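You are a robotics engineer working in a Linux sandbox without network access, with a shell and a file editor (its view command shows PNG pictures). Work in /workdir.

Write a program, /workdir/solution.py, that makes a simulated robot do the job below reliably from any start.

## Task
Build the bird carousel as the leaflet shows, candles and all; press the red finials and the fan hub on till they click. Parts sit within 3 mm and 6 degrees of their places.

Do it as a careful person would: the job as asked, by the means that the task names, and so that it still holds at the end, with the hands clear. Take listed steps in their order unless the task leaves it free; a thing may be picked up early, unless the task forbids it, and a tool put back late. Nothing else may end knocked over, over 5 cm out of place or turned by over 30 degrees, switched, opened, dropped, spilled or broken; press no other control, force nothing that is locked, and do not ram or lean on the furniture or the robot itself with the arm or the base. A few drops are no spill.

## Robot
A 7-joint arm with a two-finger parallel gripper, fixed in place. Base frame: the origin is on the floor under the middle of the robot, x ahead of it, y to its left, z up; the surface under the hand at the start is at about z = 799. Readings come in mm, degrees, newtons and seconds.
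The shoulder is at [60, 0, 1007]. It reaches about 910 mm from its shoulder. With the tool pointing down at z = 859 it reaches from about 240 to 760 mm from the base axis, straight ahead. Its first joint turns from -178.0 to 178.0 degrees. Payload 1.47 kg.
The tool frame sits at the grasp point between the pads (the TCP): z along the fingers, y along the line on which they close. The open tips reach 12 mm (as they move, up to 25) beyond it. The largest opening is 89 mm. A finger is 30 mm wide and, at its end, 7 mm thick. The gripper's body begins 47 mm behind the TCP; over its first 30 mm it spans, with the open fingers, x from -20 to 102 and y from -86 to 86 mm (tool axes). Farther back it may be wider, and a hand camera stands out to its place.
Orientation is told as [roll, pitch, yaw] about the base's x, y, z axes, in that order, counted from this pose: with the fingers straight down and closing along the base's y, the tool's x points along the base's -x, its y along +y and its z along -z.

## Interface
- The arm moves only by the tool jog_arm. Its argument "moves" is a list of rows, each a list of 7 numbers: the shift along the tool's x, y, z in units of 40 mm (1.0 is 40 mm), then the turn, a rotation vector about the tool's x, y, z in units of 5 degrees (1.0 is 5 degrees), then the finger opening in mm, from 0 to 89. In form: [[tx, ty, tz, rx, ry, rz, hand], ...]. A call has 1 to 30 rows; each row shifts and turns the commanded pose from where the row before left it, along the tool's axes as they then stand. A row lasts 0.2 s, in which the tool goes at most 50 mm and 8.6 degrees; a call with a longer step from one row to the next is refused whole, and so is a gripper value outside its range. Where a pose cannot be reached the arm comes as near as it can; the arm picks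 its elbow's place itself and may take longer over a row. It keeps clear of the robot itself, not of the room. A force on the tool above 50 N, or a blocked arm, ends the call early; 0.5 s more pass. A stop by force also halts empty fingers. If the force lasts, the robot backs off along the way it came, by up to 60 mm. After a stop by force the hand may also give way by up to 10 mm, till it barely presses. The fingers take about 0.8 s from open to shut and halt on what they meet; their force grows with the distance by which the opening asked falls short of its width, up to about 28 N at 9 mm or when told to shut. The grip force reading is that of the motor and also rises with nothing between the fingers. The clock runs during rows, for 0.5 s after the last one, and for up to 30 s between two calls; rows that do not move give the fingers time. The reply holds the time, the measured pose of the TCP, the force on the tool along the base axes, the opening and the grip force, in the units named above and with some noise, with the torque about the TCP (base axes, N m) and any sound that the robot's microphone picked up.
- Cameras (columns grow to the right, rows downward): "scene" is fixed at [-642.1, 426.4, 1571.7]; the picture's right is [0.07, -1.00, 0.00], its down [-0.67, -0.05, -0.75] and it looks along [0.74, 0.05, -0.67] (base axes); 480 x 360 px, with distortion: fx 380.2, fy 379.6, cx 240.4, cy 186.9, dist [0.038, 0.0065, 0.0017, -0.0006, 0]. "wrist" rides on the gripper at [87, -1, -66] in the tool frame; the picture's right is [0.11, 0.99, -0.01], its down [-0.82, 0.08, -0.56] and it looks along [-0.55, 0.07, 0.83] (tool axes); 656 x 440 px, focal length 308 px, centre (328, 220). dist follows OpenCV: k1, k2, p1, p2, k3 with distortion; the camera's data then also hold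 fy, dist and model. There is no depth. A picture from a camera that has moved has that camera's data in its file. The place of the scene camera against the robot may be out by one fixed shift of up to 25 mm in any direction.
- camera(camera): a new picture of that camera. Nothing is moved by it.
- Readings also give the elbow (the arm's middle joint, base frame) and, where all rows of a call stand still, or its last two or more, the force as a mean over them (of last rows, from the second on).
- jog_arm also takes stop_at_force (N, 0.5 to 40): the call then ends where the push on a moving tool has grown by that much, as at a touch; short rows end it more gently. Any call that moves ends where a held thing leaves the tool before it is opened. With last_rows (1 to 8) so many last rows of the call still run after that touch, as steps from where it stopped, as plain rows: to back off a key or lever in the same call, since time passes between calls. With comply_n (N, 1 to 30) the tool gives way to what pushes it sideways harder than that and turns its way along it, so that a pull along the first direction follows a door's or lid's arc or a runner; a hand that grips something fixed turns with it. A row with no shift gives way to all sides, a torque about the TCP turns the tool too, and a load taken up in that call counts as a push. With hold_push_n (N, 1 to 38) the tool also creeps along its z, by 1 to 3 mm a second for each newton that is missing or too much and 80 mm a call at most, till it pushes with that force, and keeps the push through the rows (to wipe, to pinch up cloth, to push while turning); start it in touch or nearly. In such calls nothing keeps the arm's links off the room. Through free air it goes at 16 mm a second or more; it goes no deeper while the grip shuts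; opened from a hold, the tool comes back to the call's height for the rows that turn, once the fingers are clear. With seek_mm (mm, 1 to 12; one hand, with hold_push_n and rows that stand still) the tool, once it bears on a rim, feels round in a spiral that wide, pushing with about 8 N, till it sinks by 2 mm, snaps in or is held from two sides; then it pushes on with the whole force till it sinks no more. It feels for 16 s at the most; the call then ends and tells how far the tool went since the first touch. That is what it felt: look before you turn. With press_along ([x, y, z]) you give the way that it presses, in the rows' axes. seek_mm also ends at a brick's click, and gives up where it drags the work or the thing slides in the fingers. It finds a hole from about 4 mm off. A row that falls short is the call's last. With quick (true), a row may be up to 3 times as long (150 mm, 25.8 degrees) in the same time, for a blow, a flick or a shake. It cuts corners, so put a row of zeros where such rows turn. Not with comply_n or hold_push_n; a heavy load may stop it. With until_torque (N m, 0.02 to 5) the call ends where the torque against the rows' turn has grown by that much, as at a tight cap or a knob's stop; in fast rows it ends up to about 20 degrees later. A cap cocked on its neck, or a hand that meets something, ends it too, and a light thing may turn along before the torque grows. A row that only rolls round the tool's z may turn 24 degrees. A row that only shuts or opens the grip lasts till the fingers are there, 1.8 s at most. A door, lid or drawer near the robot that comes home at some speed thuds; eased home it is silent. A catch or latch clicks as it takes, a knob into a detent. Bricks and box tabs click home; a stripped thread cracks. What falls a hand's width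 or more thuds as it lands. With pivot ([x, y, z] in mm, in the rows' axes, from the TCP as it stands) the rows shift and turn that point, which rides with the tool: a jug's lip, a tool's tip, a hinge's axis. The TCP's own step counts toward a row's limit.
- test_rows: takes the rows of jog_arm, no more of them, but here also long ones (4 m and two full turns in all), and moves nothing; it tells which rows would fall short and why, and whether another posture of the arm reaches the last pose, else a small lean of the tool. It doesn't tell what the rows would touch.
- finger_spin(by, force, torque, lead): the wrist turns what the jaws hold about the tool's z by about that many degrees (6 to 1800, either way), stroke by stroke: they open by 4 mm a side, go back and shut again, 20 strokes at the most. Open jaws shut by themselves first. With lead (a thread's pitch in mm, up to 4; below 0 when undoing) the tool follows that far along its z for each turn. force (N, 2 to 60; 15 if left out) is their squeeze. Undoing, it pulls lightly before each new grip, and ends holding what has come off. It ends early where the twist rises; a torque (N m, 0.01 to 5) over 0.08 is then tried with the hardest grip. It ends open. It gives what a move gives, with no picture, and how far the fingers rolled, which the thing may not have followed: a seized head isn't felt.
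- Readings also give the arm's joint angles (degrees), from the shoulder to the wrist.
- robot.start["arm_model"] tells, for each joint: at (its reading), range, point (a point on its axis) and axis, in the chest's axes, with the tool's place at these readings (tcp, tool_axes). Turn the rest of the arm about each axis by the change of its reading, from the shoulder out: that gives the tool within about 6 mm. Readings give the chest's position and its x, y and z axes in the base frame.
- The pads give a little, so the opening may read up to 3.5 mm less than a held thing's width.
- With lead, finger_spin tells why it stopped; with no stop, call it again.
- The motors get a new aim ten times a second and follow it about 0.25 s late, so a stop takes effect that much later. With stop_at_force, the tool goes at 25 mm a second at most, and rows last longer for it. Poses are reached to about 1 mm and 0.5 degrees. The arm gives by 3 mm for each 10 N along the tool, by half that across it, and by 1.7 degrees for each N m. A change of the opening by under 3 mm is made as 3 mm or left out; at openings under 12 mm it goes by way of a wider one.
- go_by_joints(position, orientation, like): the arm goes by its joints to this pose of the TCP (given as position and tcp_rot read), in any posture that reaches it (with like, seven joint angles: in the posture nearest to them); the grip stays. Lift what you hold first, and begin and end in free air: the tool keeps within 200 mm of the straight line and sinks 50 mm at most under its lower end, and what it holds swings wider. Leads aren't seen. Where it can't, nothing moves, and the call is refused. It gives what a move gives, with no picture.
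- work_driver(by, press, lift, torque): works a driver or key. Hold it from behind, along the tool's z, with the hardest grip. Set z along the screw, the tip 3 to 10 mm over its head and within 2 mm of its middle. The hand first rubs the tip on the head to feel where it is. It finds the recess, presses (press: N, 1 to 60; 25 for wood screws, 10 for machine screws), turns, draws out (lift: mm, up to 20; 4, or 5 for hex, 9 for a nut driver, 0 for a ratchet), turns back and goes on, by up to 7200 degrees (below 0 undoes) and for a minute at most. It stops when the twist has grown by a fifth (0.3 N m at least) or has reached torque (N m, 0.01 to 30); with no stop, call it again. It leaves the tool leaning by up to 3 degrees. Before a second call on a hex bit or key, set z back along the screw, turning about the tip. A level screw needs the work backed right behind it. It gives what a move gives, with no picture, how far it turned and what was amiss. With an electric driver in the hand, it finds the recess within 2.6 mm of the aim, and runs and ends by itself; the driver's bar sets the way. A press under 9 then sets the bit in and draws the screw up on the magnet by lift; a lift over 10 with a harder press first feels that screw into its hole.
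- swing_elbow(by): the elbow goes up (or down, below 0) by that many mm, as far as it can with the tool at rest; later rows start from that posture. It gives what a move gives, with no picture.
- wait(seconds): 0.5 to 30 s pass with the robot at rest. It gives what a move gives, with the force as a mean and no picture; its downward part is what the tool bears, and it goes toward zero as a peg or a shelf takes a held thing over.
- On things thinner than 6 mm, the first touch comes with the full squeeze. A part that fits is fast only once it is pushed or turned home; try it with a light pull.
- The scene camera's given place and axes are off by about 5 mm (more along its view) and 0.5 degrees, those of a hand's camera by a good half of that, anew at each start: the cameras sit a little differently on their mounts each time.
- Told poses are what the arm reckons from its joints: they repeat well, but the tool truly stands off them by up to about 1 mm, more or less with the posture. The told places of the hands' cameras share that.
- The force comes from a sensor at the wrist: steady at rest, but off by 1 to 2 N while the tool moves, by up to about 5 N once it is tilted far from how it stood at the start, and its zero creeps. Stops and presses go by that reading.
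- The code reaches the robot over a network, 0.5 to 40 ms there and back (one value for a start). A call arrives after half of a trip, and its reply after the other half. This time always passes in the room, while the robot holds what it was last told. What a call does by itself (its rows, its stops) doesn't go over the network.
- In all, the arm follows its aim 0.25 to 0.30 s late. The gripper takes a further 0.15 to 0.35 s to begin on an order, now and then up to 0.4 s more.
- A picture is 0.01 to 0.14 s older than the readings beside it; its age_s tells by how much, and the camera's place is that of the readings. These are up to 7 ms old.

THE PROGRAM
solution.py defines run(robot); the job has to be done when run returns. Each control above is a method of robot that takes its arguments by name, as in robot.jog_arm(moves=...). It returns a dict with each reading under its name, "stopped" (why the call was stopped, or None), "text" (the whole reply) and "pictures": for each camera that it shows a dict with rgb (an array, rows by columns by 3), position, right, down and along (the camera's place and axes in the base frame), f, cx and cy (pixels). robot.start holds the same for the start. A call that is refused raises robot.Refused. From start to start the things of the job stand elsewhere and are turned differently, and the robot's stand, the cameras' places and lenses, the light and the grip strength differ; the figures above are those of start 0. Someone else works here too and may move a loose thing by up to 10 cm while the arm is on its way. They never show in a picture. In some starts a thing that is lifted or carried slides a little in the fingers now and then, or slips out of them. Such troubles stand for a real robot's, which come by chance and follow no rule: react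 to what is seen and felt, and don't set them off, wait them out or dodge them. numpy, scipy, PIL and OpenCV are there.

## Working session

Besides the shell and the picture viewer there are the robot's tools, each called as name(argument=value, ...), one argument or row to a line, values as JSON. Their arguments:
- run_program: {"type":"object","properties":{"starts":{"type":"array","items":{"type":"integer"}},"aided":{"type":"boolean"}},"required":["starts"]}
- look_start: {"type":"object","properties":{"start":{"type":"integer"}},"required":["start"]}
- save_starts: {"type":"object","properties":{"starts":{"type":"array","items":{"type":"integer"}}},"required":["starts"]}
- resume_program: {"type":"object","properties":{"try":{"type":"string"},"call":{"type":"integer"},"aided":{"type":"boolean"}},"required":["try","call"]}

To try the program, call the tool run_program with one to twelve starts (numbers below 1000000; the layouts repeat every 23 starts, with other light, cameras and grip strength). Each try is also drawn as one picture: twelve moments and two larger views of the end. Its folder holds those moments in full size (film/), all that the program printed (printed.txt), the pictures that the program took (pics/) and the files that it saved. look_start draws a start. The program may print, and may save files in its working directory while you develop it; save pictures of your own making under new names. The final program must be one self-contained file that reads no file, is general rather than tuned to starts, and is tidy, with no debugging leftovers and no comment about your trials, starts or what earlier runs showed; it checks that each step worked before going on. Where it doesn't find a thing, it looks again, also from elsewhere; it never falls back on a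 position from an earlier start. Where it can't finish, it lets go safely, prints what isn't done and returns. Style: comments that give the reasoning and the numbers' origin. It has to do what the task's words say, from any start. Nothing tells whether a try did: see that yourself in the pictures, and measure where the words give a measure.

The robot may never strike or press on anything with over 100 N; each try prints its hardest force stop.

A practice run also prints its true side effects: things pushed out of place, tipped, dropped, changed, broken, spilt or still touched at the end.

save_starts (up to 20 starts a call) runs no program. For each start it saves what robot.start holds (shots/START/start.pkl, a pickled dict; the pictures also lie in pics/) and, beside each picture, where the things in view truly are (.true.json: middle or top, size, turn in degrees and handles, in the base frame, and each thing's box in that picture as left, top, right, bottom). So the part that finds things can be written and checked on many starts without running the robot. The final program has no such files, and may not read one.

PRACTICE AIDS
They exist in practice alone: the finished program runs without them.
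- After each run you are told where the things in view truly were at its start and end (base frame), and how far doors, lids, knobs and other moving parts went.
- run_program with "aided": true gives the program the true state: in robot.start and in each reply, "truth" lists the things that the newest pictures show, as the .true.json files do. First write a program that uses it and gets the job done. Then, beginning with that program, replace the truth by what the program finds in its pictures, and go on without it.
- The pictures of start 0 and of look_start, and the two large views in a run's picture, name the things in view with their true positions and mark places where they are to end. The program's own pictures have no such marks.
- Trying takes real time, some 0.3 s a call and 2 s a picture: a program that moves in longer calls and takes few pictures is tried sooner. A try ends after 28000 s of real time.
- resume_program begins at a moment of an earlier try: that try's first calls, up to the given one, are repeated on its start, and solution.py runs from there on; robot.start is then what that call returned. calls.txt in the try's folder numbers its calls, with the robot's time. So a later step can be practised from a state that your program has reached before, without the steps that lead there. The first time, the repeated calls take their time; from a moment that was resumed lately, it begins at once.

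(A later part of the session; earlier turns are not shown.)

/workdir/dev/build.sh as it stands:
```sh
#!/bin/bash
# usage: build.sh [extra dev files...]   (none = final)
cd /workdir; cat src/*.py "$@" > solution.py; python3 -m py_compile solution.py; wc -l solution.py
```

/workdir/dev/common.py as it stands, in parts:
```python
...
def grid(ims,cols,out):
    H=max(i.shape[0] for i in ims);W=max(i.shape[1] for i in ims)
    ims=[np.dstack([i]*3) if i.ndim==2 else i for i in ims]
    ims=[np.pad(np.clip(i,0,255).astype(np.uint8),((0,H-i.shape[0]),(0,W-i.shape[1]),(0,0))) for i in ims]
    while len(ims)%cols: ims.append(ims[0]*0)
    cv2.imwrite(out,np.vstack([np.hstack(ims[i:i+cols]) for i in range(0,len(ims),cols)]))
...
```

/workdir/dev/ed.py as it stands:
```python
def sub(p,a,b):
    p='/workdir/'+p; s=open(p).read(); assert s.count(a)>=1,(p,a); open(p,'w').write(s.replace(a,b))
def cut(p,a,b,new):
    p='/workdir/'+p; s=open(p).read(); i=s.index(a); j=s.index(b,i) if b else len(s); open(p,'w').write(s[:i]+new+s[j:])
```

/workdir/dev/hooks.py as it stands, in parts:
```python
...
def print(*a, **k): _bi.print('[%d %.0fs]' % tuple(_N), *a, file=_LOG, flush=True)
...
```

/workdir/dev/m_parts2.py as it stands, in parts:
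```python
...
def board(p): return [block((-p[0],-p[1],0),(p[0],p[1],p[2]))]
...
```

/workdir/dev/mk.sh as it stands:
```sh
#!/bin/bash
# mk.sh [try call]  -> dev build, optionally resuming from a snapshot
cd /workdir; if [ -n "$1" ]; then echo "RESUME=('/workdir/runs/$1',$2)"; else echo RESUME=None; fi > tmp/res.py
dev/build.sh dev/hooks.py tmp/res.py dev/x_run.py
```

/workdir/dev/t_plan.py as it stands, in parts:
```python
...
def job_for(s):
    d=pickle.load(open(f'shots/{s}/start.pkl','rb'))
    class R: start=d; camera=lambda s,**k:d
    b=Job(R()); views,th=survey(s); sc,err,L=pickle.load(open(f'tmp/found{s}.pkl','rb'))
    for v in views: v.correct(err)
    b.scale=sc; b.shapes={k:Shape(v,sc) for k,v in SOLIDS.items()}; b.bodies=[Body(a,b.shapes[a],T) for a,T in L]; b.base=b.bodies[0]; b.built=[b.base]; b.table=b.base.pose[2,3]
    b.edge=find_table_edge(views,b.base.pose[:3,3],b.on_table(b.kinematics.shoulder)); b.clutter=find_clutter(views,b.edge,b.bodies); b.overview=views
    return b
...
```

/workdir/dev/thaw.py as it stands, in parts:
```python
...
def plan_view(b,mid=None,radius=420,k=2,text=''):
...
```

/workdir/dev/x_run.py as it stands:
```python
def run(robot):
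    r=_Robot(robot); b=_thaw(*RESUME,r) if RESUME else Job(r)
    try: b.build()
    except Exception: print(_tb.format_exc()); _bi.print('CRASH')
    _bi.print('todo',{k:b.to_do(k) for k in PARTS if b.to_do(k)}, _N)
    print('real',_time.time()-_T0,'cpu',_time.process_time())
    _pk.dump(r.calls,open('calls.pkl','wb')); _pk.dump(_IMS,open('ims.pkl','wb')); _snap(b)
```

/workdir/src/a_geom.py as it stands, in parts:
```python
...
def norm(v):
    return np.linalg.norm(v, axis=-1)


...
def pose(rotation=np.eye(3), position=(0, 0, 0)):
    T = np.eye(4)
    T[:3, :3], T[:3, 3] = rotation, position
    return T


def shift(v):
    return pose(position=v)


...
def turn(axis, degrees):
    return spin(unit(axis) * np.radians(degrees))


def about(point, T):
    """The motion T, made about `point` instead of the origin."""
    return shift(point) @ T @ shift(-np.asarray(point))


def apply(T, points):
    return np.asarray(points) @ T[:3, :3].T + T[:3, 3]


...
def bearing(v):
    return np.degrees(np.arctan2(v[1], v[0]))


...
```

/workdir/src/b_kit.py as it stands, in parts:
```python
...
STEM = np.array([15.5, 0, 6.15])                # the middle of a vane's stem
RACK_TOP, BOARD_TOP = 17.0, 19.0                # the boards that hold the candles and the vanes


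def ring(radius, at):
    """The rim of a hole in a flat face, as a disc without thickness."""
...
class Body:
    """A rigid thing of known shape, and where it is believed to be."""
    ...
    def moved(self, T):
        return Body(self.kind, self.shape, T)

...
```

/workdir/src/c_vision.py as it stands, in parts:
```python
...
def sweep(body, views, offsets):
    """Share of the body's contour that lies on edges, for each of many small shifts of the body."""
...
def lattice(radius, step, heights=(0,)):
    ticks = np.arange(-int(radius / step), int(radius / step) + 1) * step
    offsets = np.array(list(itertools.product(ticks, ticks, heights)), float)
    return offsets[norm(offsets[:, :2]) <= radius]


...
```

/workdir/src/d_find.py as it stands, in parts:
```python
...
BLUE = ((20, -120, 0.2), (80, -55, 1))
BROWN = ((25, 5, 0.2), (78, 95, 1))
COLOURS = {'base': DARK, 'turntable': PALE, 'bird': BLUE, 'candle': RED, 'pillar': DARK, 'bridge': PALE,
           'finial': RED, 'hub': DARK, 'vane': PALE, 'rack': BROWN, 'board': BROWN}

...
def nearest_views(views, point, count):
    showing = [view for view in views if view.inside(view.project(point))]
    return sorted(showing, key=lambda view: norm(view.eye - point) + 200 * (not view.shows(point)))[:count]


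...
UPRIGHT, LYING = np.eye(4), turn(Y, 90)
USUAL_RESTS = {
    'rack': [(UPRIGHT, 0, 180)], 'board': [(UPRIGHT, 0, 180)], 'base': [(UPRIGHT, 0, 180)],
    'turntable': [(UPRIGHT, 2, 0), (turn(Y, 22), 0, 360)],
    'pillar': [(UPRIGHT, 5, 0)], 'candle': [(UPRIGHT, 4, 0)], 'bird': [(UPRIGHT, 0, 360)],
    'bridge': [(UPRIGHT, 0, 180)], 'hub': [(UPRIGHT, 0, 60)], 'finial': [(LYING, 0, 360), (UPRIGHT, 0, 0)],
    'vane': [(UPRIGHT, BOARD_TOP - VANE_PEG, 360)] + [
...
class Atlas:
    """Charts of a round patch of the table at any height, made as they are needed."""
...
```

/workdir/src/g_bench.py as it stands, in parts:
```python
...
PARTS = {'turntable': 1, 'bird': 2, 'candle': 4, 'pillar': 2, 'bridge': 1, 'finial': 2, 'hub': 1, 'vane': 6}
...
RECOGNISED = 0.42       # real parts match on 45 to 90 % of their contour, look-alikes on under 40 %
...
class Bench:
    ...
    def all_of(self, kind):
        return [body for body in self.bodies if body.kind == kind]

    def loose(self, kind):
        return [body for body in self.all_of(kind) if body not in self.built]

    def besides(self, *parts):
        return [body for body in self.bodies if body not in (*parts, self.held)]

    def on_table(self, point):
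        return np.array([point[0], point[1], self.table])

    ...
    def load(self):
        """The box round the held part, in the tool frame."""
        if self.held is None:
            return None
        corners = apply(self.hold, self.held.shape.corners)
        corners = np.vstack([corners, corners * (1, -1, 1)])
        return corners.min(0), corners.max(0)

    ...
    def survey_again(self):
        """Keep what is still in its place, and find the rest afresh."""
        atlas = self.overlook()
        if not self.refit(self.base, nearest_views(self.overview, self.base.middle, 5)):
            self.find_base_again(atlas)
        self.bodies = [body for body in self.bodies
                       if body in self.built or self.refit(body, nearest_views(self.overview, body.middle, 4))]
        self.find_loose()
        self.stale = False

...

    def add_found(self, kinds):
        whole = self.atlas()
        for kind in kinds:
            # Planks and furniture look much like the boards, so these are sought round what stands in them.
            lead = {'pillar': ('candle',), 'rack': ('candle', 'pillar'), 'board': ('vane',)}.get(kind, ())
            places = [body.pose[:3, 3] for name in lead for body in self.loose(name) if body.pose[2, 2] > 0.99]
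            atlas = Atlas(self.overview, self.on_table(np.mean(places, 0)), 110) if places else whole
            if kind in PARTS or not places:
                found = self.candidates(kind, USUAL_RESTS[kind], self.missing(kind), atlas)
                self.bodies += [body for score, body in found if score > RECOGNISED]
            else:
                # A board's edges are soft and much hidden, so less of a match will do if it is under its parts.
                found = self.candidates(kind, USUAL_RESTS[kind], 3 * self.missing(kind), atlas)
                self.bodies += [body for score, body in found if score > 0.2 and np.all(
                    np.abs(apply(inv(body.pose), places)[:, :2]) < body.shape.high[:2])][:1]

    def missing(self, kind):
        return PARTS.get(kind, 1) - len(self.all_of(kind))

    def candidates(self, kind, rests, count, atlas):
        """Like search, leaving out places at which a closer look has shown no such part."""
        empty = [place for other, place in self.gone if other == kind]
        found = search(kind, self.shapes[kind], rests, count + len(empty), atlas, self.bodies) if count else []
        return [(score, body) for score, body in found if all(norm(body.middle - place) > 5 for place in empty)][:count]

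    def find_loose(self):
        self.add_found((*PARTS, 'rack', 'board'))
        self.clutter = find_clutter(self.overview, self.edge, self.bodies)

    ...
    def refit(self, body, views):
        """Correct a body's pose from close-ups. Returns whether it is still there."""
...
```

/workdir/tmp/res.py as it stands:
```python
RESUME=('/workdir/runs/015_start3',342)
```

View /workdir/tmp/m.png

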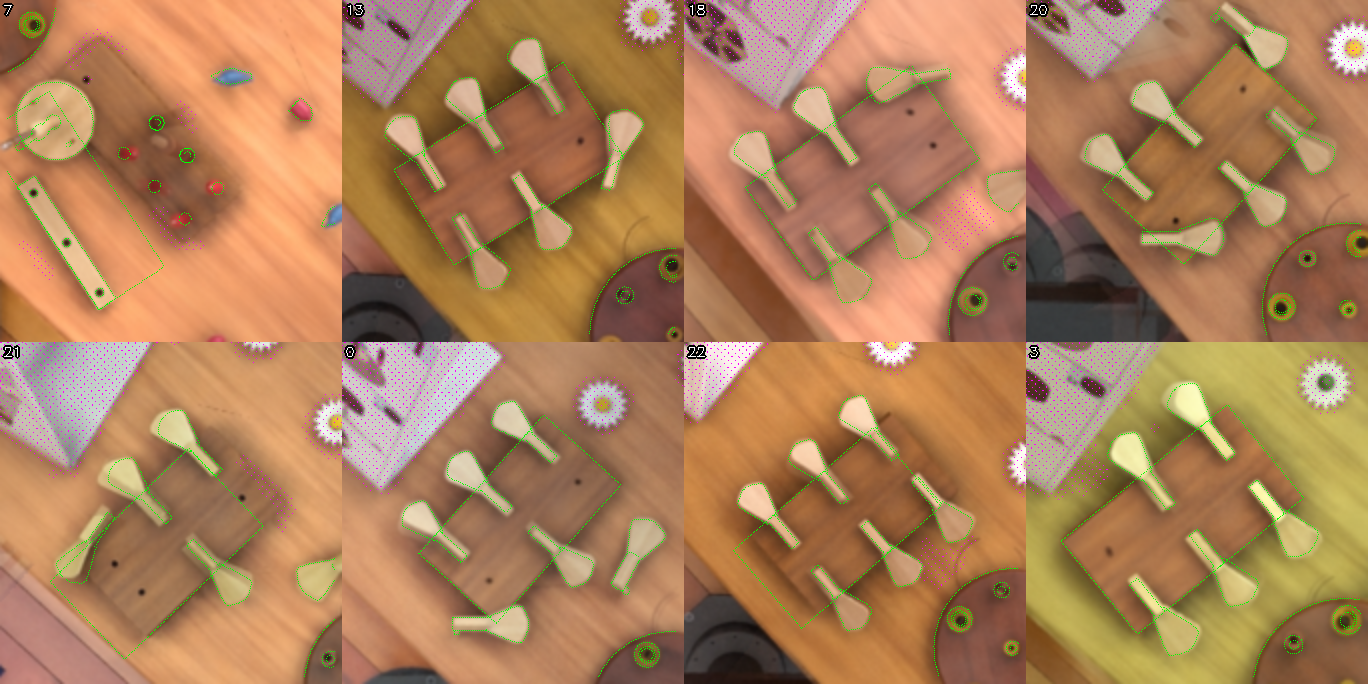

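```bash
cd /workdir && cat > tmp/e.py <<'EOF'
exec(open('/workdir/dev/ed.py').read())
cut('src/g_bench.py','    def add_found(self','    def missing(self','''    def add_found(self, kinds):
        whole = self.atlas()
        for kind in kinds:
            # From above a pillar is a mere dark dot, so it is sought where the candles stand.
            candles = [body.middle for body in self.all_of('rack') or self.loose('candle') if kind == 'pillar']
            atlas = Atlas(self.overview, self.on_table(np.mean(candles, 0)), 120) if candles else whole
            found = self.candidates(kind, USUAL_RESTS[kind], self.missing(kind), atlas)
            self.bodies += [body for score, body in found if score > RECOGNISED]

    def add_board(self, kind, kinds_in_it):
        """A board's edges are soft and much hidden, so it is placed by the parts that stand in its holes."""
        feet = [self.on_table(body.pose[:3, 3]) for name in kinds_in_it for body in self.loose(name)]
        holes, known = HOLES[kind] * self.scale, self.all_of(kind)
        boards = [Body(kind, self.shapes[kind], shift(a) @ turn(Z, bearing(b - a) - bearing(q - p)) @ shift(-p))
                  for a, b in itertools.combinations(feet, 2) for p, q in itertools.permutations(holes, 2)
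                  if abs(norm(b - a) - norm(q - p)) < 3]

        def merit(board):
            filled = sum(norm(apply(board.pose, holes) - foot).min() < 3 for foot in feet)
            views = nearest_views(self.overview, board.middle, 4)
            return filled + (2 if board in known else sweep(board, views, lattice(2, 2)).max())

        if boards:
            self.bodies = self.besides(*known) + [max(known + boards, key=merit)]

''')
sub('src/g_bench.py','''        self.add_found((*PARTS, 'rack', 'board'))
''','''        self.add_found(PARTS)
        self.add_board('rack', ('candle', 'pillar'))
        self.add_board('board', ('vane',))
''')
sub('src/g_bench.py','''        self.bodies = [body for body in self.bodies
                       if body in self.built or self.refit(body, nearest_views(self.overview, body.middle, 4))]''','''        self.bodies = [body for body in self.bodies if body in self.built or body.kind in HOLES
                       or self.refit(body, nearest_views(self.overview, body.middle, 4))]''')
sub('src/b_kit.py','''candles and the vanes
''','''candles and the vanes
HOLES = {'rack': np.array([(x, y, 0) for x in (-93.5, -45.5, 2.5) for y in (-24, 24)]),
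         'board': np.array([(x, y, 0) for x in (-72, 0, 72) for y in (-20, 20)])}
''')
sub('src/d_find.py','''BROWN = ((25, 5, 0.2), (78, 95, 1))
''','')
sub('src/d_find.py',''', 'rack': BROWN, 'board': BROWN}''','}')
sub('src/d_find.py',''''rack': [(UPRIGHT, 0, 180)], 'board': [(UPRIGHT, 0, 180)], 'base': [(UPRIGHT, 0, 180)],
    'turn''',''''base': [(UPRIGHT, 0, 180)], 'turn''')
EOF
python3 tmp/e.py; cat > tmp/t.py <<'EOF'
exec(open('/workdir/dev/t_plan.py').read().split("if __name__")[0])
for s in map(int,sys.argv[1:]):
    b=job_for(s); old={k:b.all_of(k)[0] for k in ('rack','board')}; b.bodies=[x for x in b.bodies if x.kind not in old]
    t=time.time(); b.add_board('rack', ('candle', 'pillar')); b.add_board('board', ('vane',))
    r=b.all_of('rack')[0]; V=nearest_views(b.overview,r.middle,4)
    print(s,[(k,[round(float(norm(x.middle-old[k].middle))) for x in b.all_of(k)]) for k in old],'%.1fs'%(time.time()-t),['%.2f'%sweep(r.moved(r.pose@about(-45.5*b.scale*X,turn(Z,a))),V,lattice(2,2)).max() for a in (0,180)],flush=True)
    pickle.dump((b.scale,pickle.load(open(f'tmp/found{s}.pkl','rb'))[1],[(x.kind,x.pose) for x in b.bodies]),open(f'tmp/foundn{s}.pkl','wb'))
EOF
(python3 tmp/t.py $(seq 0 11) > tmp/a.txt &  python3 tmp/t.py $(seq 12 22) > tmp/b.txt; wait); cat tmp/a.txt tmp/b.txt
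```

```text
0 [('rack', [1]), ('board', [0])] 0.3s ['0.34', '0.13']
1 [('rack', [2]), ('board', [1])] 0.3s ['0.57', '0.31']
2 [('rack', [1]), ('board', [0])] 0.4s ['0.61', '0.34']
3 [('rack', [1]), ('board', [1])] 0.4s ['0.72', '0.41']
4 [('rack', [1]), ('board', [77])] 0.3s ['0.72', '0.31']
5 [('rack', [0]), ('board', [0])] 0.3s ['0.63', '0.29']
6 [('rack', [0]), ('board', [0])] 0.3s ['0.68', '0.33']
7 [('rack', [91]), ('board', [0])] 0.3s ['0.44', '0.24']
8 [('rack', [1]), ('board', [1])] 0.3s ['0.53', '0.28']
9 [('rack', [0]), ('board', [1])] 0.4s ['0.61', '0.26']
10 [('rack', [0]), ('board', [1])] 0.3s ['0.55', '0.29']
11 [('rack', [1]), ('board', [0])] 0.3s ['0.54', '0.24']
12 [('rack', [0]), ('board', [1])] 0.3s ['0.69', '0.38']
13 [('rack', [0]), ('board', [0])] 0.4s ['0.64', '0.32']
14 [('rack', [1]), ('board', [0])] 0.3s ['0.63', '0.33']
15 [('rack', [1]), ('board', [1])] 0.3s ['0.66', '0.35']
16 [('rack', [1]), ('board', [1])] 0.3s ['0.52', '0.32']
17 [('rack', [1]), ('board', [1])] 0.3s ['0.55', '0.19']
18 [('rack', [0]), ('board', [0])] 0.3s ['0.60', '0.32']
19 [('rack', [0]), ('board', [0])] 0.3s ['0.66', '0.32']
20 [('rack', [1]), ('board', [0])] 0.3s ['0.55', '0.29']
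21 [('rack', [0]), ('board', [32])] 0.3s ['0.54', '0.28']
22 [('rack', [1]), ('board', [23])] 0.4s ['0.48', '0.20']
```

```bash
cd /workdir && for s in $(seq 0 22); do cp tmp/found$s.pkl tmp/foundo$s.pkl; mv tmp/foundn$s.pkl tmp/found$s.pkl; done; cat > tmp/t2.py <<'EOF'
exec(open('/workdir/dev/t_plan.py').read().split("if __name__")[0])
I=[]
for s in (7,4,21,22):
    b=job_for(s); k='rack' if s==7 else 'board'
    I.append(plan_view(b,b.all_of(k)[0].middle,170,2,str(s)))
grid(I,4,'tmp/m.png')
EOF
python3 tmp/t2.py
```

```text
(no output)
```

View /workdir/tmp/m.png

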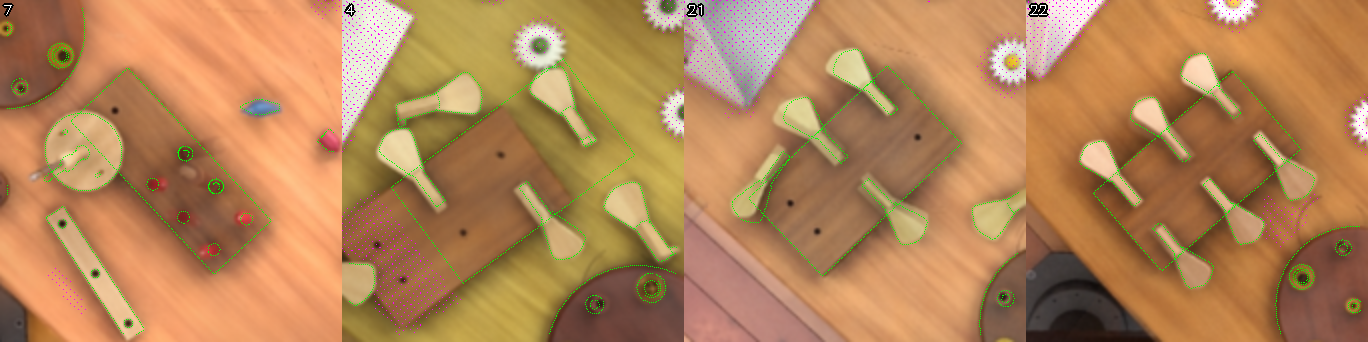

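```bash
cd /workdir && cat > tmp/e.py <<'EOF'
exec(open('/workdir/dev/ed.py').read())
sub('src/g_bench.py','''        feet = [self.on_table(body.pose[:3, 3]) for name in kinds_in_it for body in self.loose(name)]
''','''        feet = [self.on_table(body.pose[:3, 3])
                for name in kinds_in_it for body in self.loose(name) if body.pose[2, 2] > 0.99]
''')
EOF
python3 tmp/e.py; cp tmp/foundo4.pkl tmp/found4.pkl; python3 tmp/t.py 4 && mv tmp/foundn4.pkl tmp/found4.pkl
(timeout 560 python3 dev/t_plan.py 1 2 4 6 7 > tmp/a.txt 2>&1 &  timeout 560 python3 dev/t_plan.py 8 9 10 11 16 > tmp/b.txt 2>&1; wait); cat tmp/a.txt tmp/b.txt
```

```text
4 [('rack', [1]), ('board', [0])] 0.3s ['0.72', '0.31']
1 19s  | tur 0.0(0.0;0,0) | bir 3.9(1.4;30,30) 10.7(3.0;30,30) | can 0.4(0.0;15,15) 0.4(0.0;0,0) 0.3(0.0;15,15) 0.3(0.0;15,15) | pil 0.1(0.0;0,0) 0.1(0.0;0,0) | bri 0.3(0.0;0,0) | fin 5.8(0.4;0,90)<5s> 5.8(0.4;0,90) | hub 0.3(0.0;0,0) | van r-80: 6.6(t90 0.5;12,90) r-35: 2.5(0.3;37,0) 0.7(0.3;3,0) 1.8(0.3;1,0) 1.3(0.3;0,0) 2.4(0.3;0,0)
2 83s  | tur 0.0(0.0;0,0) | bir 4.7(1.8;30,30) 0.3(0.0;0,2)ASIDE[w17 r-0 p2]<42s> | can 0.6(0.0;15,15) 0.7(0.0;15,15) 0.2(0.0;15,15) 0.5(0.0;15,15) | pil 0.0(0.0;0,0) 0.0(0.0;0,0) | bri 0.5(0.2;1,0) | fin 5.9(1.4;0,90)<5s> 6.0(1.4;0,90) | hub 0.4(0.0;0,0) | van r130: 34.3(0.2;20,20)ASIDE[w6 r130 p1]<23s> 1.0(0.3;2,0) 0.8(0.3;1,0) 2.7(1.7;16,15) 2.4(1.7;15,15) 6.9(3.0;0,0)
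4 143s  | tur 0.2(0.0;15,15) | bir 0.2(0.0;1,2)ASIDE[w17 r-0 p2]<45s> 5.1(1.8;30,30) | can 0.2(0.0;15,15) 0.4(0.0;15,15) 0.4(0.0;15,15) 0.4(0.0;15,15) | pil 0.1(0.0;0,0) 0.3(0.0;0,0) | bri 0.6(0.2;1,0) | fin 5.8(0.4;0,90)<6s> 5.1(1.7;0,90) | hub 0.3(0.0;1,0) | van r170: 6.8(0.2;40,29)ASIDE[w6 r-123 p-12]<28s> r-36: 8.4(t52 3.9;45,44)ASIDE[w16 r-41 p12]<52s> r-35: 5.7(t35 3.0;27,15) r-26: 5.3(0.7;37,30) 1.4(0.3;2,0) 2.9(0.0;0,0)
6 77s  | tur 0.0(0.0;0,0) | bir 4.4(1.8;30,30) 0.2(0.0;0,2)ASIDE[w17 r0 p2]<54s> | can 0.5(0.0;15,15) 0.9(0.0;15,15) 0.7(0.0;15,15) 0.9(0.0;0,0) | pil 0.0(0.0;0,0) 0.0(0.0;0,0) | bri 0.6(0.2;0,0) | fin 5.8(1.4;0,90)<7s> 5.8(1.4;0,90) | hub 0.4(0.0;0,0) | van r-80: 13.5(t90 4.9;40,90) r-33: 4.4(1.4;32,15) 0.6(0.3;1,0) 1.9(0.3;0,0) 2.0(0.3;0,0) 2.3(0.3;0,0)
7 63s  | tur 0.2(0.0;22,0) | bir 0.9(0.0;0,2)ASIDE[w17 r0 p2]<41s> 4.6(3.0;30,30) | can 0.2(0.0;15,15) 0.5(0.0;15,15) 0.6(0.0;15,15) 0.5(0.0;15,15) | pil 0.0(0.0;0,0) 0.0(0.0;0,0) | bri 1.0(0.2;0,0) | fin 6.5(1.4;0,90)<6s> 8.5(1.4;0,90) | hub 0.4(0.3;0,0) | van r-38: 5.0(t35 3.1;10,0) r-36: NONE 1.6(0.3;2,0) 3.5(1.7;15,15) 6.0(4.7;15,15) 4.4(1.7;30,30)
8 70s  | tur 0.0(0.0;0,0) | bir 0.4(0.0;0,2)ASIDE[w17 r-0 p2]<47s> 5.4(1.8;30,30) | can 0.2(0.0;15,15) 0.7(0.0;15,15) 0.5(0.0;15,15) 0.6(0.0;15,15) | pil 0.0(0.0;0,0) 0.0(0.0;0,0) | bri 0.9(0.2;1,0) | fin 5.3(1.4;0,90)<6s> 5.6(1.4;0,90) | hub 0.3(0.0;0,0) | van r-56: 14.1(t70 5.0;48,90) r-37: 5.9(0.7;38,0) r-34: 4.5(t35 3.1;11,0) r-34: NONE 2.6(0.3;2,0) 2.6(0.3;2,0)
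9 77s  | tur 0.3(0.0;15,15) | bir 0.3(0.0;0,2)ASIDE[w17 r0 p2]<45s> 6.0(1.8;30,30) | can 0.5(0.0;15,15) 1.0(0.0;15,15) 0.2(0.0;15,15) 0.6(0.0;15,15) | pil 0.0(0.0;0,0) 0.0(0.0;0,0) | bri 0.8(0.2;1,0) | fin 5.3(1.4;0,90) 5.6(1.4;0,90) | hub 0.3(0.0;0,0) | van r170: 7.9(0.4;10,58)ASIDE[w6 r-123 p-12]<17s> r-37: 4.0(1.7;36,15) r-35: 5.2(t35 3.5;5,15) r9: 6.6(4.4;10,15) 2.7(0.3;1,0) 2.3(1.7;15,15)
10 22s  | tur 0.0(0.0;0,0) | bir 7.4(1.9;30,30) 6.7(1.8;30,30) | can 0.5(0.0;14,15) 0.3(0.0;15,15) 0.6(0.0;15,15) 0.6(0.0;15,15) | pil 0.0(0.0;0,0) 0.0(0.0;0,0) | bri 0.7(0.2;0,0) | fin 9.5(2.6;15,90) 5.5(1.7;0,90) | hub 1.5(0.7;15,15) | van r-80: 9.4(t90 0.5;13,90) r-65: 12.3(t70 5.0;32,90) r-35: 6.6(t35 3.4;42,30) r-34: 6.0(t35 3.9;4,15) 2.9(0.3;2,0) 2.7(0.3;0,0)
11 93s  | tur 0.0(0.0;0,0) | bir 5.8(1.8;30,30) 6.9(1.8;30,30) | can 0.5(0.0;15,15) 0.6(0.0;15,15) 0.2(0.0;15,15) 0.5(0.0;15,15) | pil 0.0(0.0;0,0) 0.0(0.0;0,0) | bri 0.8(0.2;0,0) | fin 5.3(1.7;0,90)<4s> 6.1(1.4;0,90) | hub 0.5(0.0;0,0) | van r-38: 4.7(1.4;37,15) r-36: 4.8(t35 3.1;12,0) r-23: 6.2(4.4;23,18)ASIDE[w10 r-14 p11]<69s> 2.6(1.7;15,15) 3.7(2.8;15,15) 6.4(1.7;30,30)
16 25s  | tur 0.0(0.0;0,0) | bir 4.4(1.4;29,30) 5.5(1.8;30,30) | can 0.2(0.0;15,15) 0.6(0.0;15,15) 0.6(0.0;15,15) 0.4(0.0;15,15) | pil 0.1(0.0;0,0) 0.1(0.0;0,0) | bri 0.6(0.0;0,0) | fin 5.0(1.7;0,90)<5s> 6.0(0.4;0,90) | hub 0.3(0.0;0,0) | van r-36: 13.1(t52 3.9;20,52) r-32: NONE 0.7(0.3;2,0) 2.0(0.0;0,0) 1.8(0.0;0,0) 1.9(0.0;0,0)
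```

```bash
cd /workdir && dev/mk.sh && free -g | head -2
```

```text
2035 solution.py
               total        used        free      shared  buff/cache   available
Mem:               3           0           3           0           0           3
```

run_program(
  starts=[0,1,2,4,7,10],
)

```text
start 0: the program ran to its end; ended at 1092 s after 729 calls; force stops 0; side effects: none; picture: runs/022_start0/film.png
truly, at the start (base frame, mm): carousel turntable middle [662.0, 262.0, 869.0], turned 67.0 degrees; little blue bird middle [595.0, 49.0, 817.0], turned 48.0 degrees; little blue bird middle [497.0, -47.0, 817.0], turned -32.0 degrees; turned pillar middle [495.0, 187.0, 863.0], turned -178.0 degrees; turned pillar middle [525.0, 154.0, 863.0], turned -35.0 degrees; bridge bar middle [371.0, 41.0, 804.0], turned -43.0 degrees; fan vane middle [22.0, 454.0, 819.0], turned 138.0 degrees; fan vane middle [67.0, 504.0, 819.0], turned 138.0 degrees; fan vane middle [112.0, 554.0, 819.0], turned 138.0 degrees; fan vane middle [77.0, 362.0, 814.0], turned 0.0 degrees; fan vane middle [146.0, 434.0, 819.0], turned -42.0 degrees; fan vane middle [223.0, 432.0, 805.0], turned 61.0 degrees; little red candle middle [462.0, 158.0, 830.0], turned -119.0 degrees; little red candle middle [492.0, 124.0, 830.0], turned 21.0 degrees; little red candle middle [521.0, 91.0, 830.0], turned 58.0 degrees; little red candle middle [555.0, 120.0, 830.0], turned 87.0 degrees
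truly, at the end (base frame, mm): carousel turntable middle [257.0, 277.0, 887.0], turned 164.0 degrees; little blue bird middle [249.0, 252.0, 857.0], turned -18.0 degrees; little blue bird middle [264.0, 303.0, 857.0], turned 148.0 degrees; turned pillar middle [200.0, 295.0, 876.0], turned -152.0 degrees; turned pillar middle [313.0, 259.0, 876.0], turned -52.0 degrees; bridge bar middle [257.0, 277.0, 922.0], turned -18.0 degrees; fan vane middle [217.0, 248.0, 964.0], turned -144.0 degrees; fan vane middle [211.0, 297.0, 964.0], turned 156.0 degrees; fan vane middle [302.0, 257.0, 964.0], turned -24.0 degrees; fan vane middle [251.0, 326.0, 964.0], turned 96.0 degrees; fan vane middle [296.0, 307.0, 964.0], turned 36.0 degrees; fan vane middle [262.0, 228.0, 964.0], turned -84.0 degrees; little red candle middle [280.0, 220.0, 843.0], turned -44.0 degrees; little red candle middle [234.0, 334.0, 843.0], turned -70.0 degrees; little red candle middle [309.0, 309.0, 843.0], turned 150.0 degrees; little red candle middle [204.0, 244.0, 843.0], turned -81.0 degrees
todo {} [729, 1092.2]

start 1: the program ran to its end; ended at 920 s after 638 calls; force stops 0; side effects: none; picture: runs/022_start1/film.png
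truly, at the start (base frame, mm): carousel turntable middle [671.0, 99.0, 889.0], turned 132.0 degrees; little blue bird middle [293.0, 238.0, 828.0], turned 157.0 degrees; little blue bird middle [620.0, 288.0, 828.0], turned 114.0 degrees; turned pillar middle [548.0, 263.0, 881.0], turned -9.0 degrees; turned pillar middle [589.0, 230.0, 881.0], turned 151.0 degrees; bridge bar middle [438.0, 103.0, 813.0], turned -43.0 degrees; fan vane middle [30.0, 494.0, 814.0], turned 96.0 degrees; fan vane middle [120.0, 564.0, 830.0], turned 149.0 degrees; fan vane middle [160.0, 631.0, 830.0], turned 149.0 degrees; fan vane middle [403.0, 482.0, 819.0], turned 121.0 degrees; fan vane middle [226.0, 502.0, 830.0], turned -31.0 degrees; fan vane middle [265.0, 569.0, 830.0], turned -31.0 degrees; little red candle middle [516.0, 223.0, 843.0], turned 126.0 degrees; little red candle middle [556.0, 190.0, 843.0], turned 75.0 degrees; little red candle middle [596.0, 157.0, 843.0], turned 47.0 degrees; little red candle middle [629.0, 197.0, 843.0], turned 16.0 degrees
truly, at the end (base frame, mm): carousel turntable middle [328.0, 368.0, 909.0], turned -45.0 degrees; little blue bird middle [350.0, 391.0, 875.0], turned 134.0 degrees; little blue bird middle [307.0, 346.0, 875.0], turned -46.0 degrees; turned pillar middle [279.0, 417.0, 896.0], turned 9.0 degrees; turned pillar middle [377.0, 320.0, 896.0], turned -67.0 degrees; bridge bar middle [328.0, 369.0, 949.0], turned 135.0 degrees; fan vane middle [294.0, 414.0, 998.0], turned 127.0 degrees; fan vane middle [271.0, 361.0, 998.0], turned -173.0 degrees; fan vane middle [351.0, 421.0, 998.0], turned 67.0 degrees; fan vane middle [306.0, 315.0, 998.0], turned -113.0 degrees; fan vane middle [385.0, 375.0, 998.0],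 turned 7.0 degrees; fan vane middle [363.0, 322.0, 998.0], turned -53.0 degrees; little red candle middle [399.0, 376.0, 858.0], turned -116.0 degrees; little red candle middle [334.0, 440.0, 858.0], turned -105.0 degrees; little red candle middle [257.0, 362.0, 858.0], turned -42.0 degrees; little red candle middle [323.0, 298.0, 858.0], turned -2.0 degrees
todo {} [638, 919.5]

start 2: the program ran to its end; ended at 1570 s after 1027 calls; force stops 0; side effects: none; picture: runs/022_start2/film.png
truly, at the start (base frame, mm): carousel turntable middle [433.0, 293.0, 878.0], turned 84.0 degrees; little blue bird middle [535.0, -19.0, 819.0], turned 148.0 degrees; little blue bird middle [708.0, 286.0, 819.0], turned 33.0 degrees; turned pillar middle [512.0, 259.0, 866.0], turned -30.0 degrees; turned pillar middle [548.0, 230.0, 866.0], turned 67.0 degrees; bridge bar middle [362.0, 197.0, 805.0], turned -76.0 degrees; fan vane middle [24.0, 579.0, 810.0], turned -137.0 degrees; fan vane middle [129.0, 599.0, 820.0], turned 107.0 degrees; fan vane middle [196.0, 619.0, 820.0], turned 107.0 degrees; fan vane middle [93.0, 473.0, 820.0], turned -73.0 degrees; fan vane middle [160.0, 493.0, 820.0], turned -73.0 degrees; fan vane middle [227.0, 513.0, 820.0], turned -73.0 degrees; little red candle middle [482.0, 223.0, 832.0], turned -173.0 degrees; little red candle middle [518.0, 194.0, 832.0], turned -99.0 degrees; little red candle middle [555.0, 165.0, 832.0], turned 167.0 degrees; little red candle middle [584.0, 201.0, 832.0], turned 60.0 degrees
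truly, at the end (base frame, mm): carousel turntable middle [335.0, 407.0, 891.0], turned -4.0 degrees; little blue bird middle [333.0, 379.0, 860.0], turned 1.0 degrees; little blue bird middle [337.0, 436.0, 860.0], turned 176.0 degrees; turned pillar middle [273.0, 408.0, 880.0], turned 89.0 degrees; turned pillar middle [397.0, 406.0, 880.0], turned -77.0 degrees; bridge bar middle [335.0, 407.0, 927.0], turned -1.0 degrees; fan vane middle [377.0, 304.0, 810.0], turned -150.0 degrees; fan vane middle [386.0, 409.0, 971.0], turned 2.0 degrees; fan vane middle [359.0, 453.0, 971.0], turned 62.0 degrees; fan vane middle [311.0, 362.0, 971.0], turned -118.0 degrees; fan vane middle [283.0, 406.0, 971.0], turned -178.0 degrees; fan vane middle [308.0, 451.0, 971.0], turned 122.0 degrees; little red candle middle [375.0, 357.0, 845.0], turned -76.0 degrees; little red candle middle [377.0, 455.0, 845.0], turned 78.0 degrees; little red candle middle [295.0, 457.0, 846.0], turned 44.0 degrees; little red candle middle [293.0, 359.0, 846.0], turned -49.0 degrees
todo {} [1027, 1570.1]

start 4: the program ran to its end; ended at 1265 s after 858 calls; force stops 0; side effects: none; picture: runs/022_start4/film.png
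truly, at the start (base frame, mm): carousel turntable middle [742.0, 261.0, 890.0], turned -107.0 degrees; little blue bird middle [668.0, 39.0, 830.0], turned 119.0 degrees; little blue bird middle [588.0, 318.0, 830.0], turned 80.0 degrees; turned pillar middle [562.0, 233.0, 882.0], turned -73.0 degrees; turned pillar middle [597.0, 195.0, 882.0], turned 122.0 degrees; bridge bar middle [469.0, 131.0, 815.0], turned -76.0 degrees; fan vane middle [22.0, 423.0, 825.0], turned -22.0 degrees; fan vane middle [105.0, 530.0, 832.0], turned 127.0 degrees; fan vane middle [129.0, 594.0, 816.0], turned 15.0 degrees; fan vane middle [255.0, 591.0, 821.0], turned 125.0 degrees; fan vane middle [334.0, 477.0, 816.0], turned 126.0 degrees; fan vane middle [240.0, 479.0, 832.0], turned -53.0 degrees; little red candle middle [524.0, 198.0, 844.0], turned 122.0 degrees; little red candle middle [559.0, 160.0, 844.0], turned -94.0 degrees; little red candle middle [594.0, 122.0, 844.0], turned -72.0 degrees; little red candle middle [632.0, 157.0, 844.0], turned -90.0 degrees
truly, at the end (base frame, mm): carousel turntable middle [330.0, 342.0, 910.0], turned -51.0 degrees; little blue bird middle [354.0, 361.0, 876.0], turned 132.0 degrees; little blue bird middle [306.0, 322.0, 876.0], turned -50.0 degrees; turned pillar middle [374.0, 289.0, 897.0], turned 142.0 degrees; turned pillar middle [286.0, 394.0, 897.0], turned 110.0 degrees; bridge bar middle [330.0, 342.0, 950.0], turned 129.0 degrees; fan vane middle [295.0, 387.0, 998.0], turned 128.0 degrees; fan vane middle [386.0, 350.0, 998.0], turned 8.0 degrees; fan vane middle [308.0, 289.0, 998.0], turned -112.0 degrees; fan vane middle [352.0, 394.0, 998.0], turned 68.0 degrees; fan vane middle [365.0, 297.0, 998.0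], turned -52.0 degrees; fan vane middle [273.0, 334.0, 998.0], turned -172.0 degrees; little red candle middle [317.0, 272.0, 860.0], turned 147.0 degrees; little red candle middle [342.0, 412.0, 860.0], turned 145.0 degrees; little red candle middle [259.0, 343.0, 860.0], turned 129.0 degrees; red finial middle [286.0, 394.0, 969.0], turned 175.0 degrees
todo {} [858, 1264.6]

start 7: the program ran to its end; ended at 2020 s after 1443 calls; force stops 0; side effects: none; picture: runs/022_start7/film.png
truly, at the start (base frame, mm): carousel turntable middle [424.0, 158.0, 873.0], turned -133.0 degrees; little blue bird middle [615.0, 214.0, 825.0], turned 180.0 degrees; little blue bird middle [721.0, 77.0, 825.0], turned -140.0 degrees; turned pillar middle [541.0, 168.0, 871.0], turned 95.0 degrees; turned pillar middle [572.0, 135.0, 871.0], turned 38.0 degrees; bridge bar middle [451.0, 47.0, 812.0], turned 124.0 degrees; fan vane middle [90.0, 318.0, 813.0], turned 119.0 degrees; fan vane middle [174.0, 526.0, 827.0], turned 130.0 degrees; fan vane middle [140.0, 358.0, 827.0], turned -50.0 degrees; fan vane middle [191.0, 402.0, 827.0], turned -50.0 degrees; fan vane middle [273.0, 460.0, 813.0], turned 53.0 degrees; little red candle middle [509.0, 137.0, 838.0], turned -130.0 degrees; little red candle middle [539.0, 104.0, 838.0], turned 58.0 degrees; little red candle middle [570.0, 72.0, 838.0], turned 33.0 degrees; little red candle middle [602.0, 102.0, 838.0], turned -164.0 degrees; red finial middle [687.0, 179.0, 816.0], turned -45.0 degrees
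truly, at the end (base frame, mm): carousel turntable middle [361.0, 292.0, 896.0], turned 102.0 degrees; little blue bird middle [387.0, 298.0, 866.0], turned 104.0 degrees; little blue bird middle [335.0, 286.0, 866.0], turned -79.0 degrees; turned pillar middle [346.0, 350.0, 884.0], turned -116.0 degrees; turned pillar middle [375.0, 235.0, 884.0], turned -179.0 degrees; bridge bar middle [360.0, 292.0, 930.0], turned 104.0 degrees; fan vane middle [83.0, 316.0, 813.0], turned 115.0 degrees; fan vane middle [123.0, 483.0, 827.0], turned 130.0 degrees; fan vane middle [174.0, 526.0, 827.0], turned 130.0 degrees; fan vane middle [140.0, 358.0, 827.0], turned -50.0 degrees; fan vane middle [191.0, 402.0, 827.0], turned -50.0 degrees; fan vane middle [273.0, 460.0, 813.0], turned 53.0 degrees; little red candle middle [397.0, 342.0, 851.0], turned 47.0 degrees; little red candle middle [325.0, 242.0, 851.0], turned 85.0 degrees; little red candle middle [305.0, 319.0, 851.0], turned -87.0 degrees; little red candle middle [417.0, 266.0, 851.0], turned -166.0 degrees
todo {'vane': 6} [1443, 2020.3]

start 10: the program ran to its end; ended at 1113 s after 816 calls; force stops 0; side effects: none; picture: runs/022_start10/film.png
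truly, at the start (base frame, mm): carousel turntable middle [489.0, 256.0, 882.0], turned -93.0 degrees; little blue bird middle [737.0, 298.0, 824.0], turned 147.0 degrees; little blue bird middle [656.0, 46.0, 824.0], turned 170.0 degrees; turned pillar middle [566.0, 220.0, 871.0], turned 44.0 degrees; turned pillar middle [601.0, 190.0, 871.0], turned -106.0 degrees; bridge bar middle [453.0, 151.0, 810.0], turned 126.0 degrees; fan vane middle [61.0, 524.0, 816.0], turned -53.0 degrees; fan vane middle [441.0, 478.0, 811.0], turned 144.0 degrees; fan vane middle [215.0, 626.0, 826.0], turned 123.0 degrees; fan vane middle [181.0, 450.0, 814.0], turned 34.0 degrees; fan vane middle [216.0, 497.0, 826.0], turned -57.0 degrees; fan vane middle [309.0, 538.0, 811.0], turned -146.0 degrees; little red candle middle [536.0, 185.0, 837.0], turned -75.0 degrees; little red candle middle [570.0, 155.0, 837.0], turned 80.0 degrees; little red candle middle [605.0, 125.0, 837.0], turned -163.0 degrees; little red candle middle [635.0, 159.0, 837.0], turned -6.0 degrees
truly, at the end (base frame, mm): carousel turntable middle [362.0, 349.0, 896.0], turned -74.0 degrees; little blue bird middle [388.0, 357.0, 865.0], turned 105.0 degrees; little blue bird middle [335.0, 341.0, 865.0], turned -76.0 degrees; turned pillar middle [346.0, 408.0, 884.0], turned -154.0 degrees; turned pillar middle [377.0, 290.0, 884.0], turned 37.0 degrees; bridge bar middle [361.0, 349.0, 931.0], turned 105.0 degrees; fan vane middle [398.0, 384.0, 975.0], turned 44.0 degrees; fan vane middle [325.0, 313.0, 975.0], turned -136.0 degrees; fan vane middle [374.0, 299.0, 975.0], turned -76.0 degrees; fan vane middle [411.0, 335.0, 975.0], turned -16.0 degrees; fan vane middle [312.0, 363.0, 975.0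], turned 164.0 degrees; fan vane middle [349.0, 398.0, 975.0], turned 104.0 degrees; little red candle middle [398.0, 401.0, 850.0], turned -85.0 degrees; little red candle middle [325.0, 297.0, 850.0], turned -159.0 degrees; little red candle middle [304.0, 376.0, 850.0], turned -156.0 degrees; red finial middle [346.0, 408.0, 948.0], turned 170.0 degrees
todo {} [816, 1113.1]
```

```bash
cd /workdir; for s in 0 1 2 4 7 10; do echo "== $s"; grep -E "TROUBLE|REFUSED|Traceback|SLID|^\[.*real|heard" runs/022_start$s/log.txt | grep -v "heard: snap" | cut -c1-150 | head -24; done
```

```text
== 0
[345 497s] REFUSED go_by_joints it found no way there; nothing moved
[347 504s] TROUBLE the arm fell short of a pose
[384 589s] REFUSED go_by_joints it found no way there; nothing moved
[388 601s] TROUBLE the arm fell short of a pose
[393 637s] REFUSED go_by_joints it found no way there; nothing moved
[423 681s] TROUBLE a finial is not where it was
[636 956s] SLID
[729 1092s] real 1411.9336378574371 cpu 263.117491054
== 1
[493 712s] REFUSED go_by_joints it found no way there; nothing moved
[500 726s] REFUSED go_by_joints it found no way there; nothing moved
[638 920s] real 1069.6455254554749 cpu 94.684724597
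== 2
[245 339s] TROUBLE a bird did not find its hole
[275 441s] TROUBLE the fingers did not close on a bird as they should
[288 460s] REFUSED go_by_joints it found no way there; nothing moved
[493 769s] TROUBLE stopped in row 6: the held thing left the tool; the commanded pose is now the measured one
[694 1057s] TROUBLE the hand met something on its way to a vane
[718 1116s] REFUSED go_by_joints it found no way there; nothing moved
[828 1292s] TROUBLE a vane did not stay in its place
[873 1349s] SLID
[877 1355s] REFUSED go_by_joints it found no way there; nothing moved
[882 1362s] SLID
[955 1463s] SLID
[975 1491s] REFUSED go_by_joints it found no way there; nothing moved
[1027 1570s] real 1799.5108494758606 cpu 349.385778613
== 4
[520 801s] REFUSED go_by_joints it found no way there; nothing moved
[659 994s] TROUBLE a vane did not sit in the fingers as it should
[779 1148s] SLID
[785 1155s] SLID
[858 1265s] real 1549.2548232078552 cpu 195.901649278
== 7
[521 768s] SLID
[536 784s] TROUBLE a vane did not sit in the fingers as it should
[572 828s] SLID
[587 845s] TROUBLE a vane did not sit in the fingers as it should
[614 875s] REFUSED go_by_joints it found no way there; nothing moved
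[618 891s] TROUBLE the arm fell short of a pose
[647 920s] REFUSED go_by_joints it found no way there; nothing moved
[651 936s] TROUBLE the arm fell short of a pose
[680 967s] REFUSED go_by_joints it found no way there; nothing moved
[684 983s] TROUBLE the arm fell short of a pose
[713 1014s] REFUSED go_by_joints it found no way there; nothing moved
[717 1030s] TROUBLE the arm fell short of a pose
[746 1061s] REFUSED go_by_joints it found no way there; nothing moved
[750 1076s] TROUBLE the arm fell short of a pose
[779 1106s] REFUSED go_by_joints it found no way there; nothing moved
[783 1121s] TROUBLE the arm fell short of a pose
[812 1149s] REFUSED go_by_joints it found no way there; nothing moved
[816 1164s] TROUBLE the arm fell short of a pose
[845 1195s] REFUSED go_by_joints it found no way there; nothing moved
[849 1210s] TROUBLE the arm fell short of a pose
[878 1241s] REFUSED go_by_joints it found no way there; nothing moved
[882 1257s] TROUBLE the arm fell short of a pose
[911 1284s] REFUSED go_by_joints it found no way there; nothing moved
[915 1300s] TROUBLE the arm fell short of a pose
== 10
[297 428s] TROUBLE stopped in row 7: the held thing left the tool; the commanded pose is now the measured one
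[335 475s] TROUBLE stopped in row 5: the held thing left the tool; the commanded pose is now the measured one
[404 570s] REFUSED go_by_joints it found no way there; nothing moved
[545 761s] SLID
[586 820s] SLID
[601 837s] SLID
[644 890s] SLID
[660 907s] TROUBLE a vane did not sit in the fingers as it should
[695 952s] SLID
[816 1113s] real 1293.4984407424927 cpu 122.937179193
```

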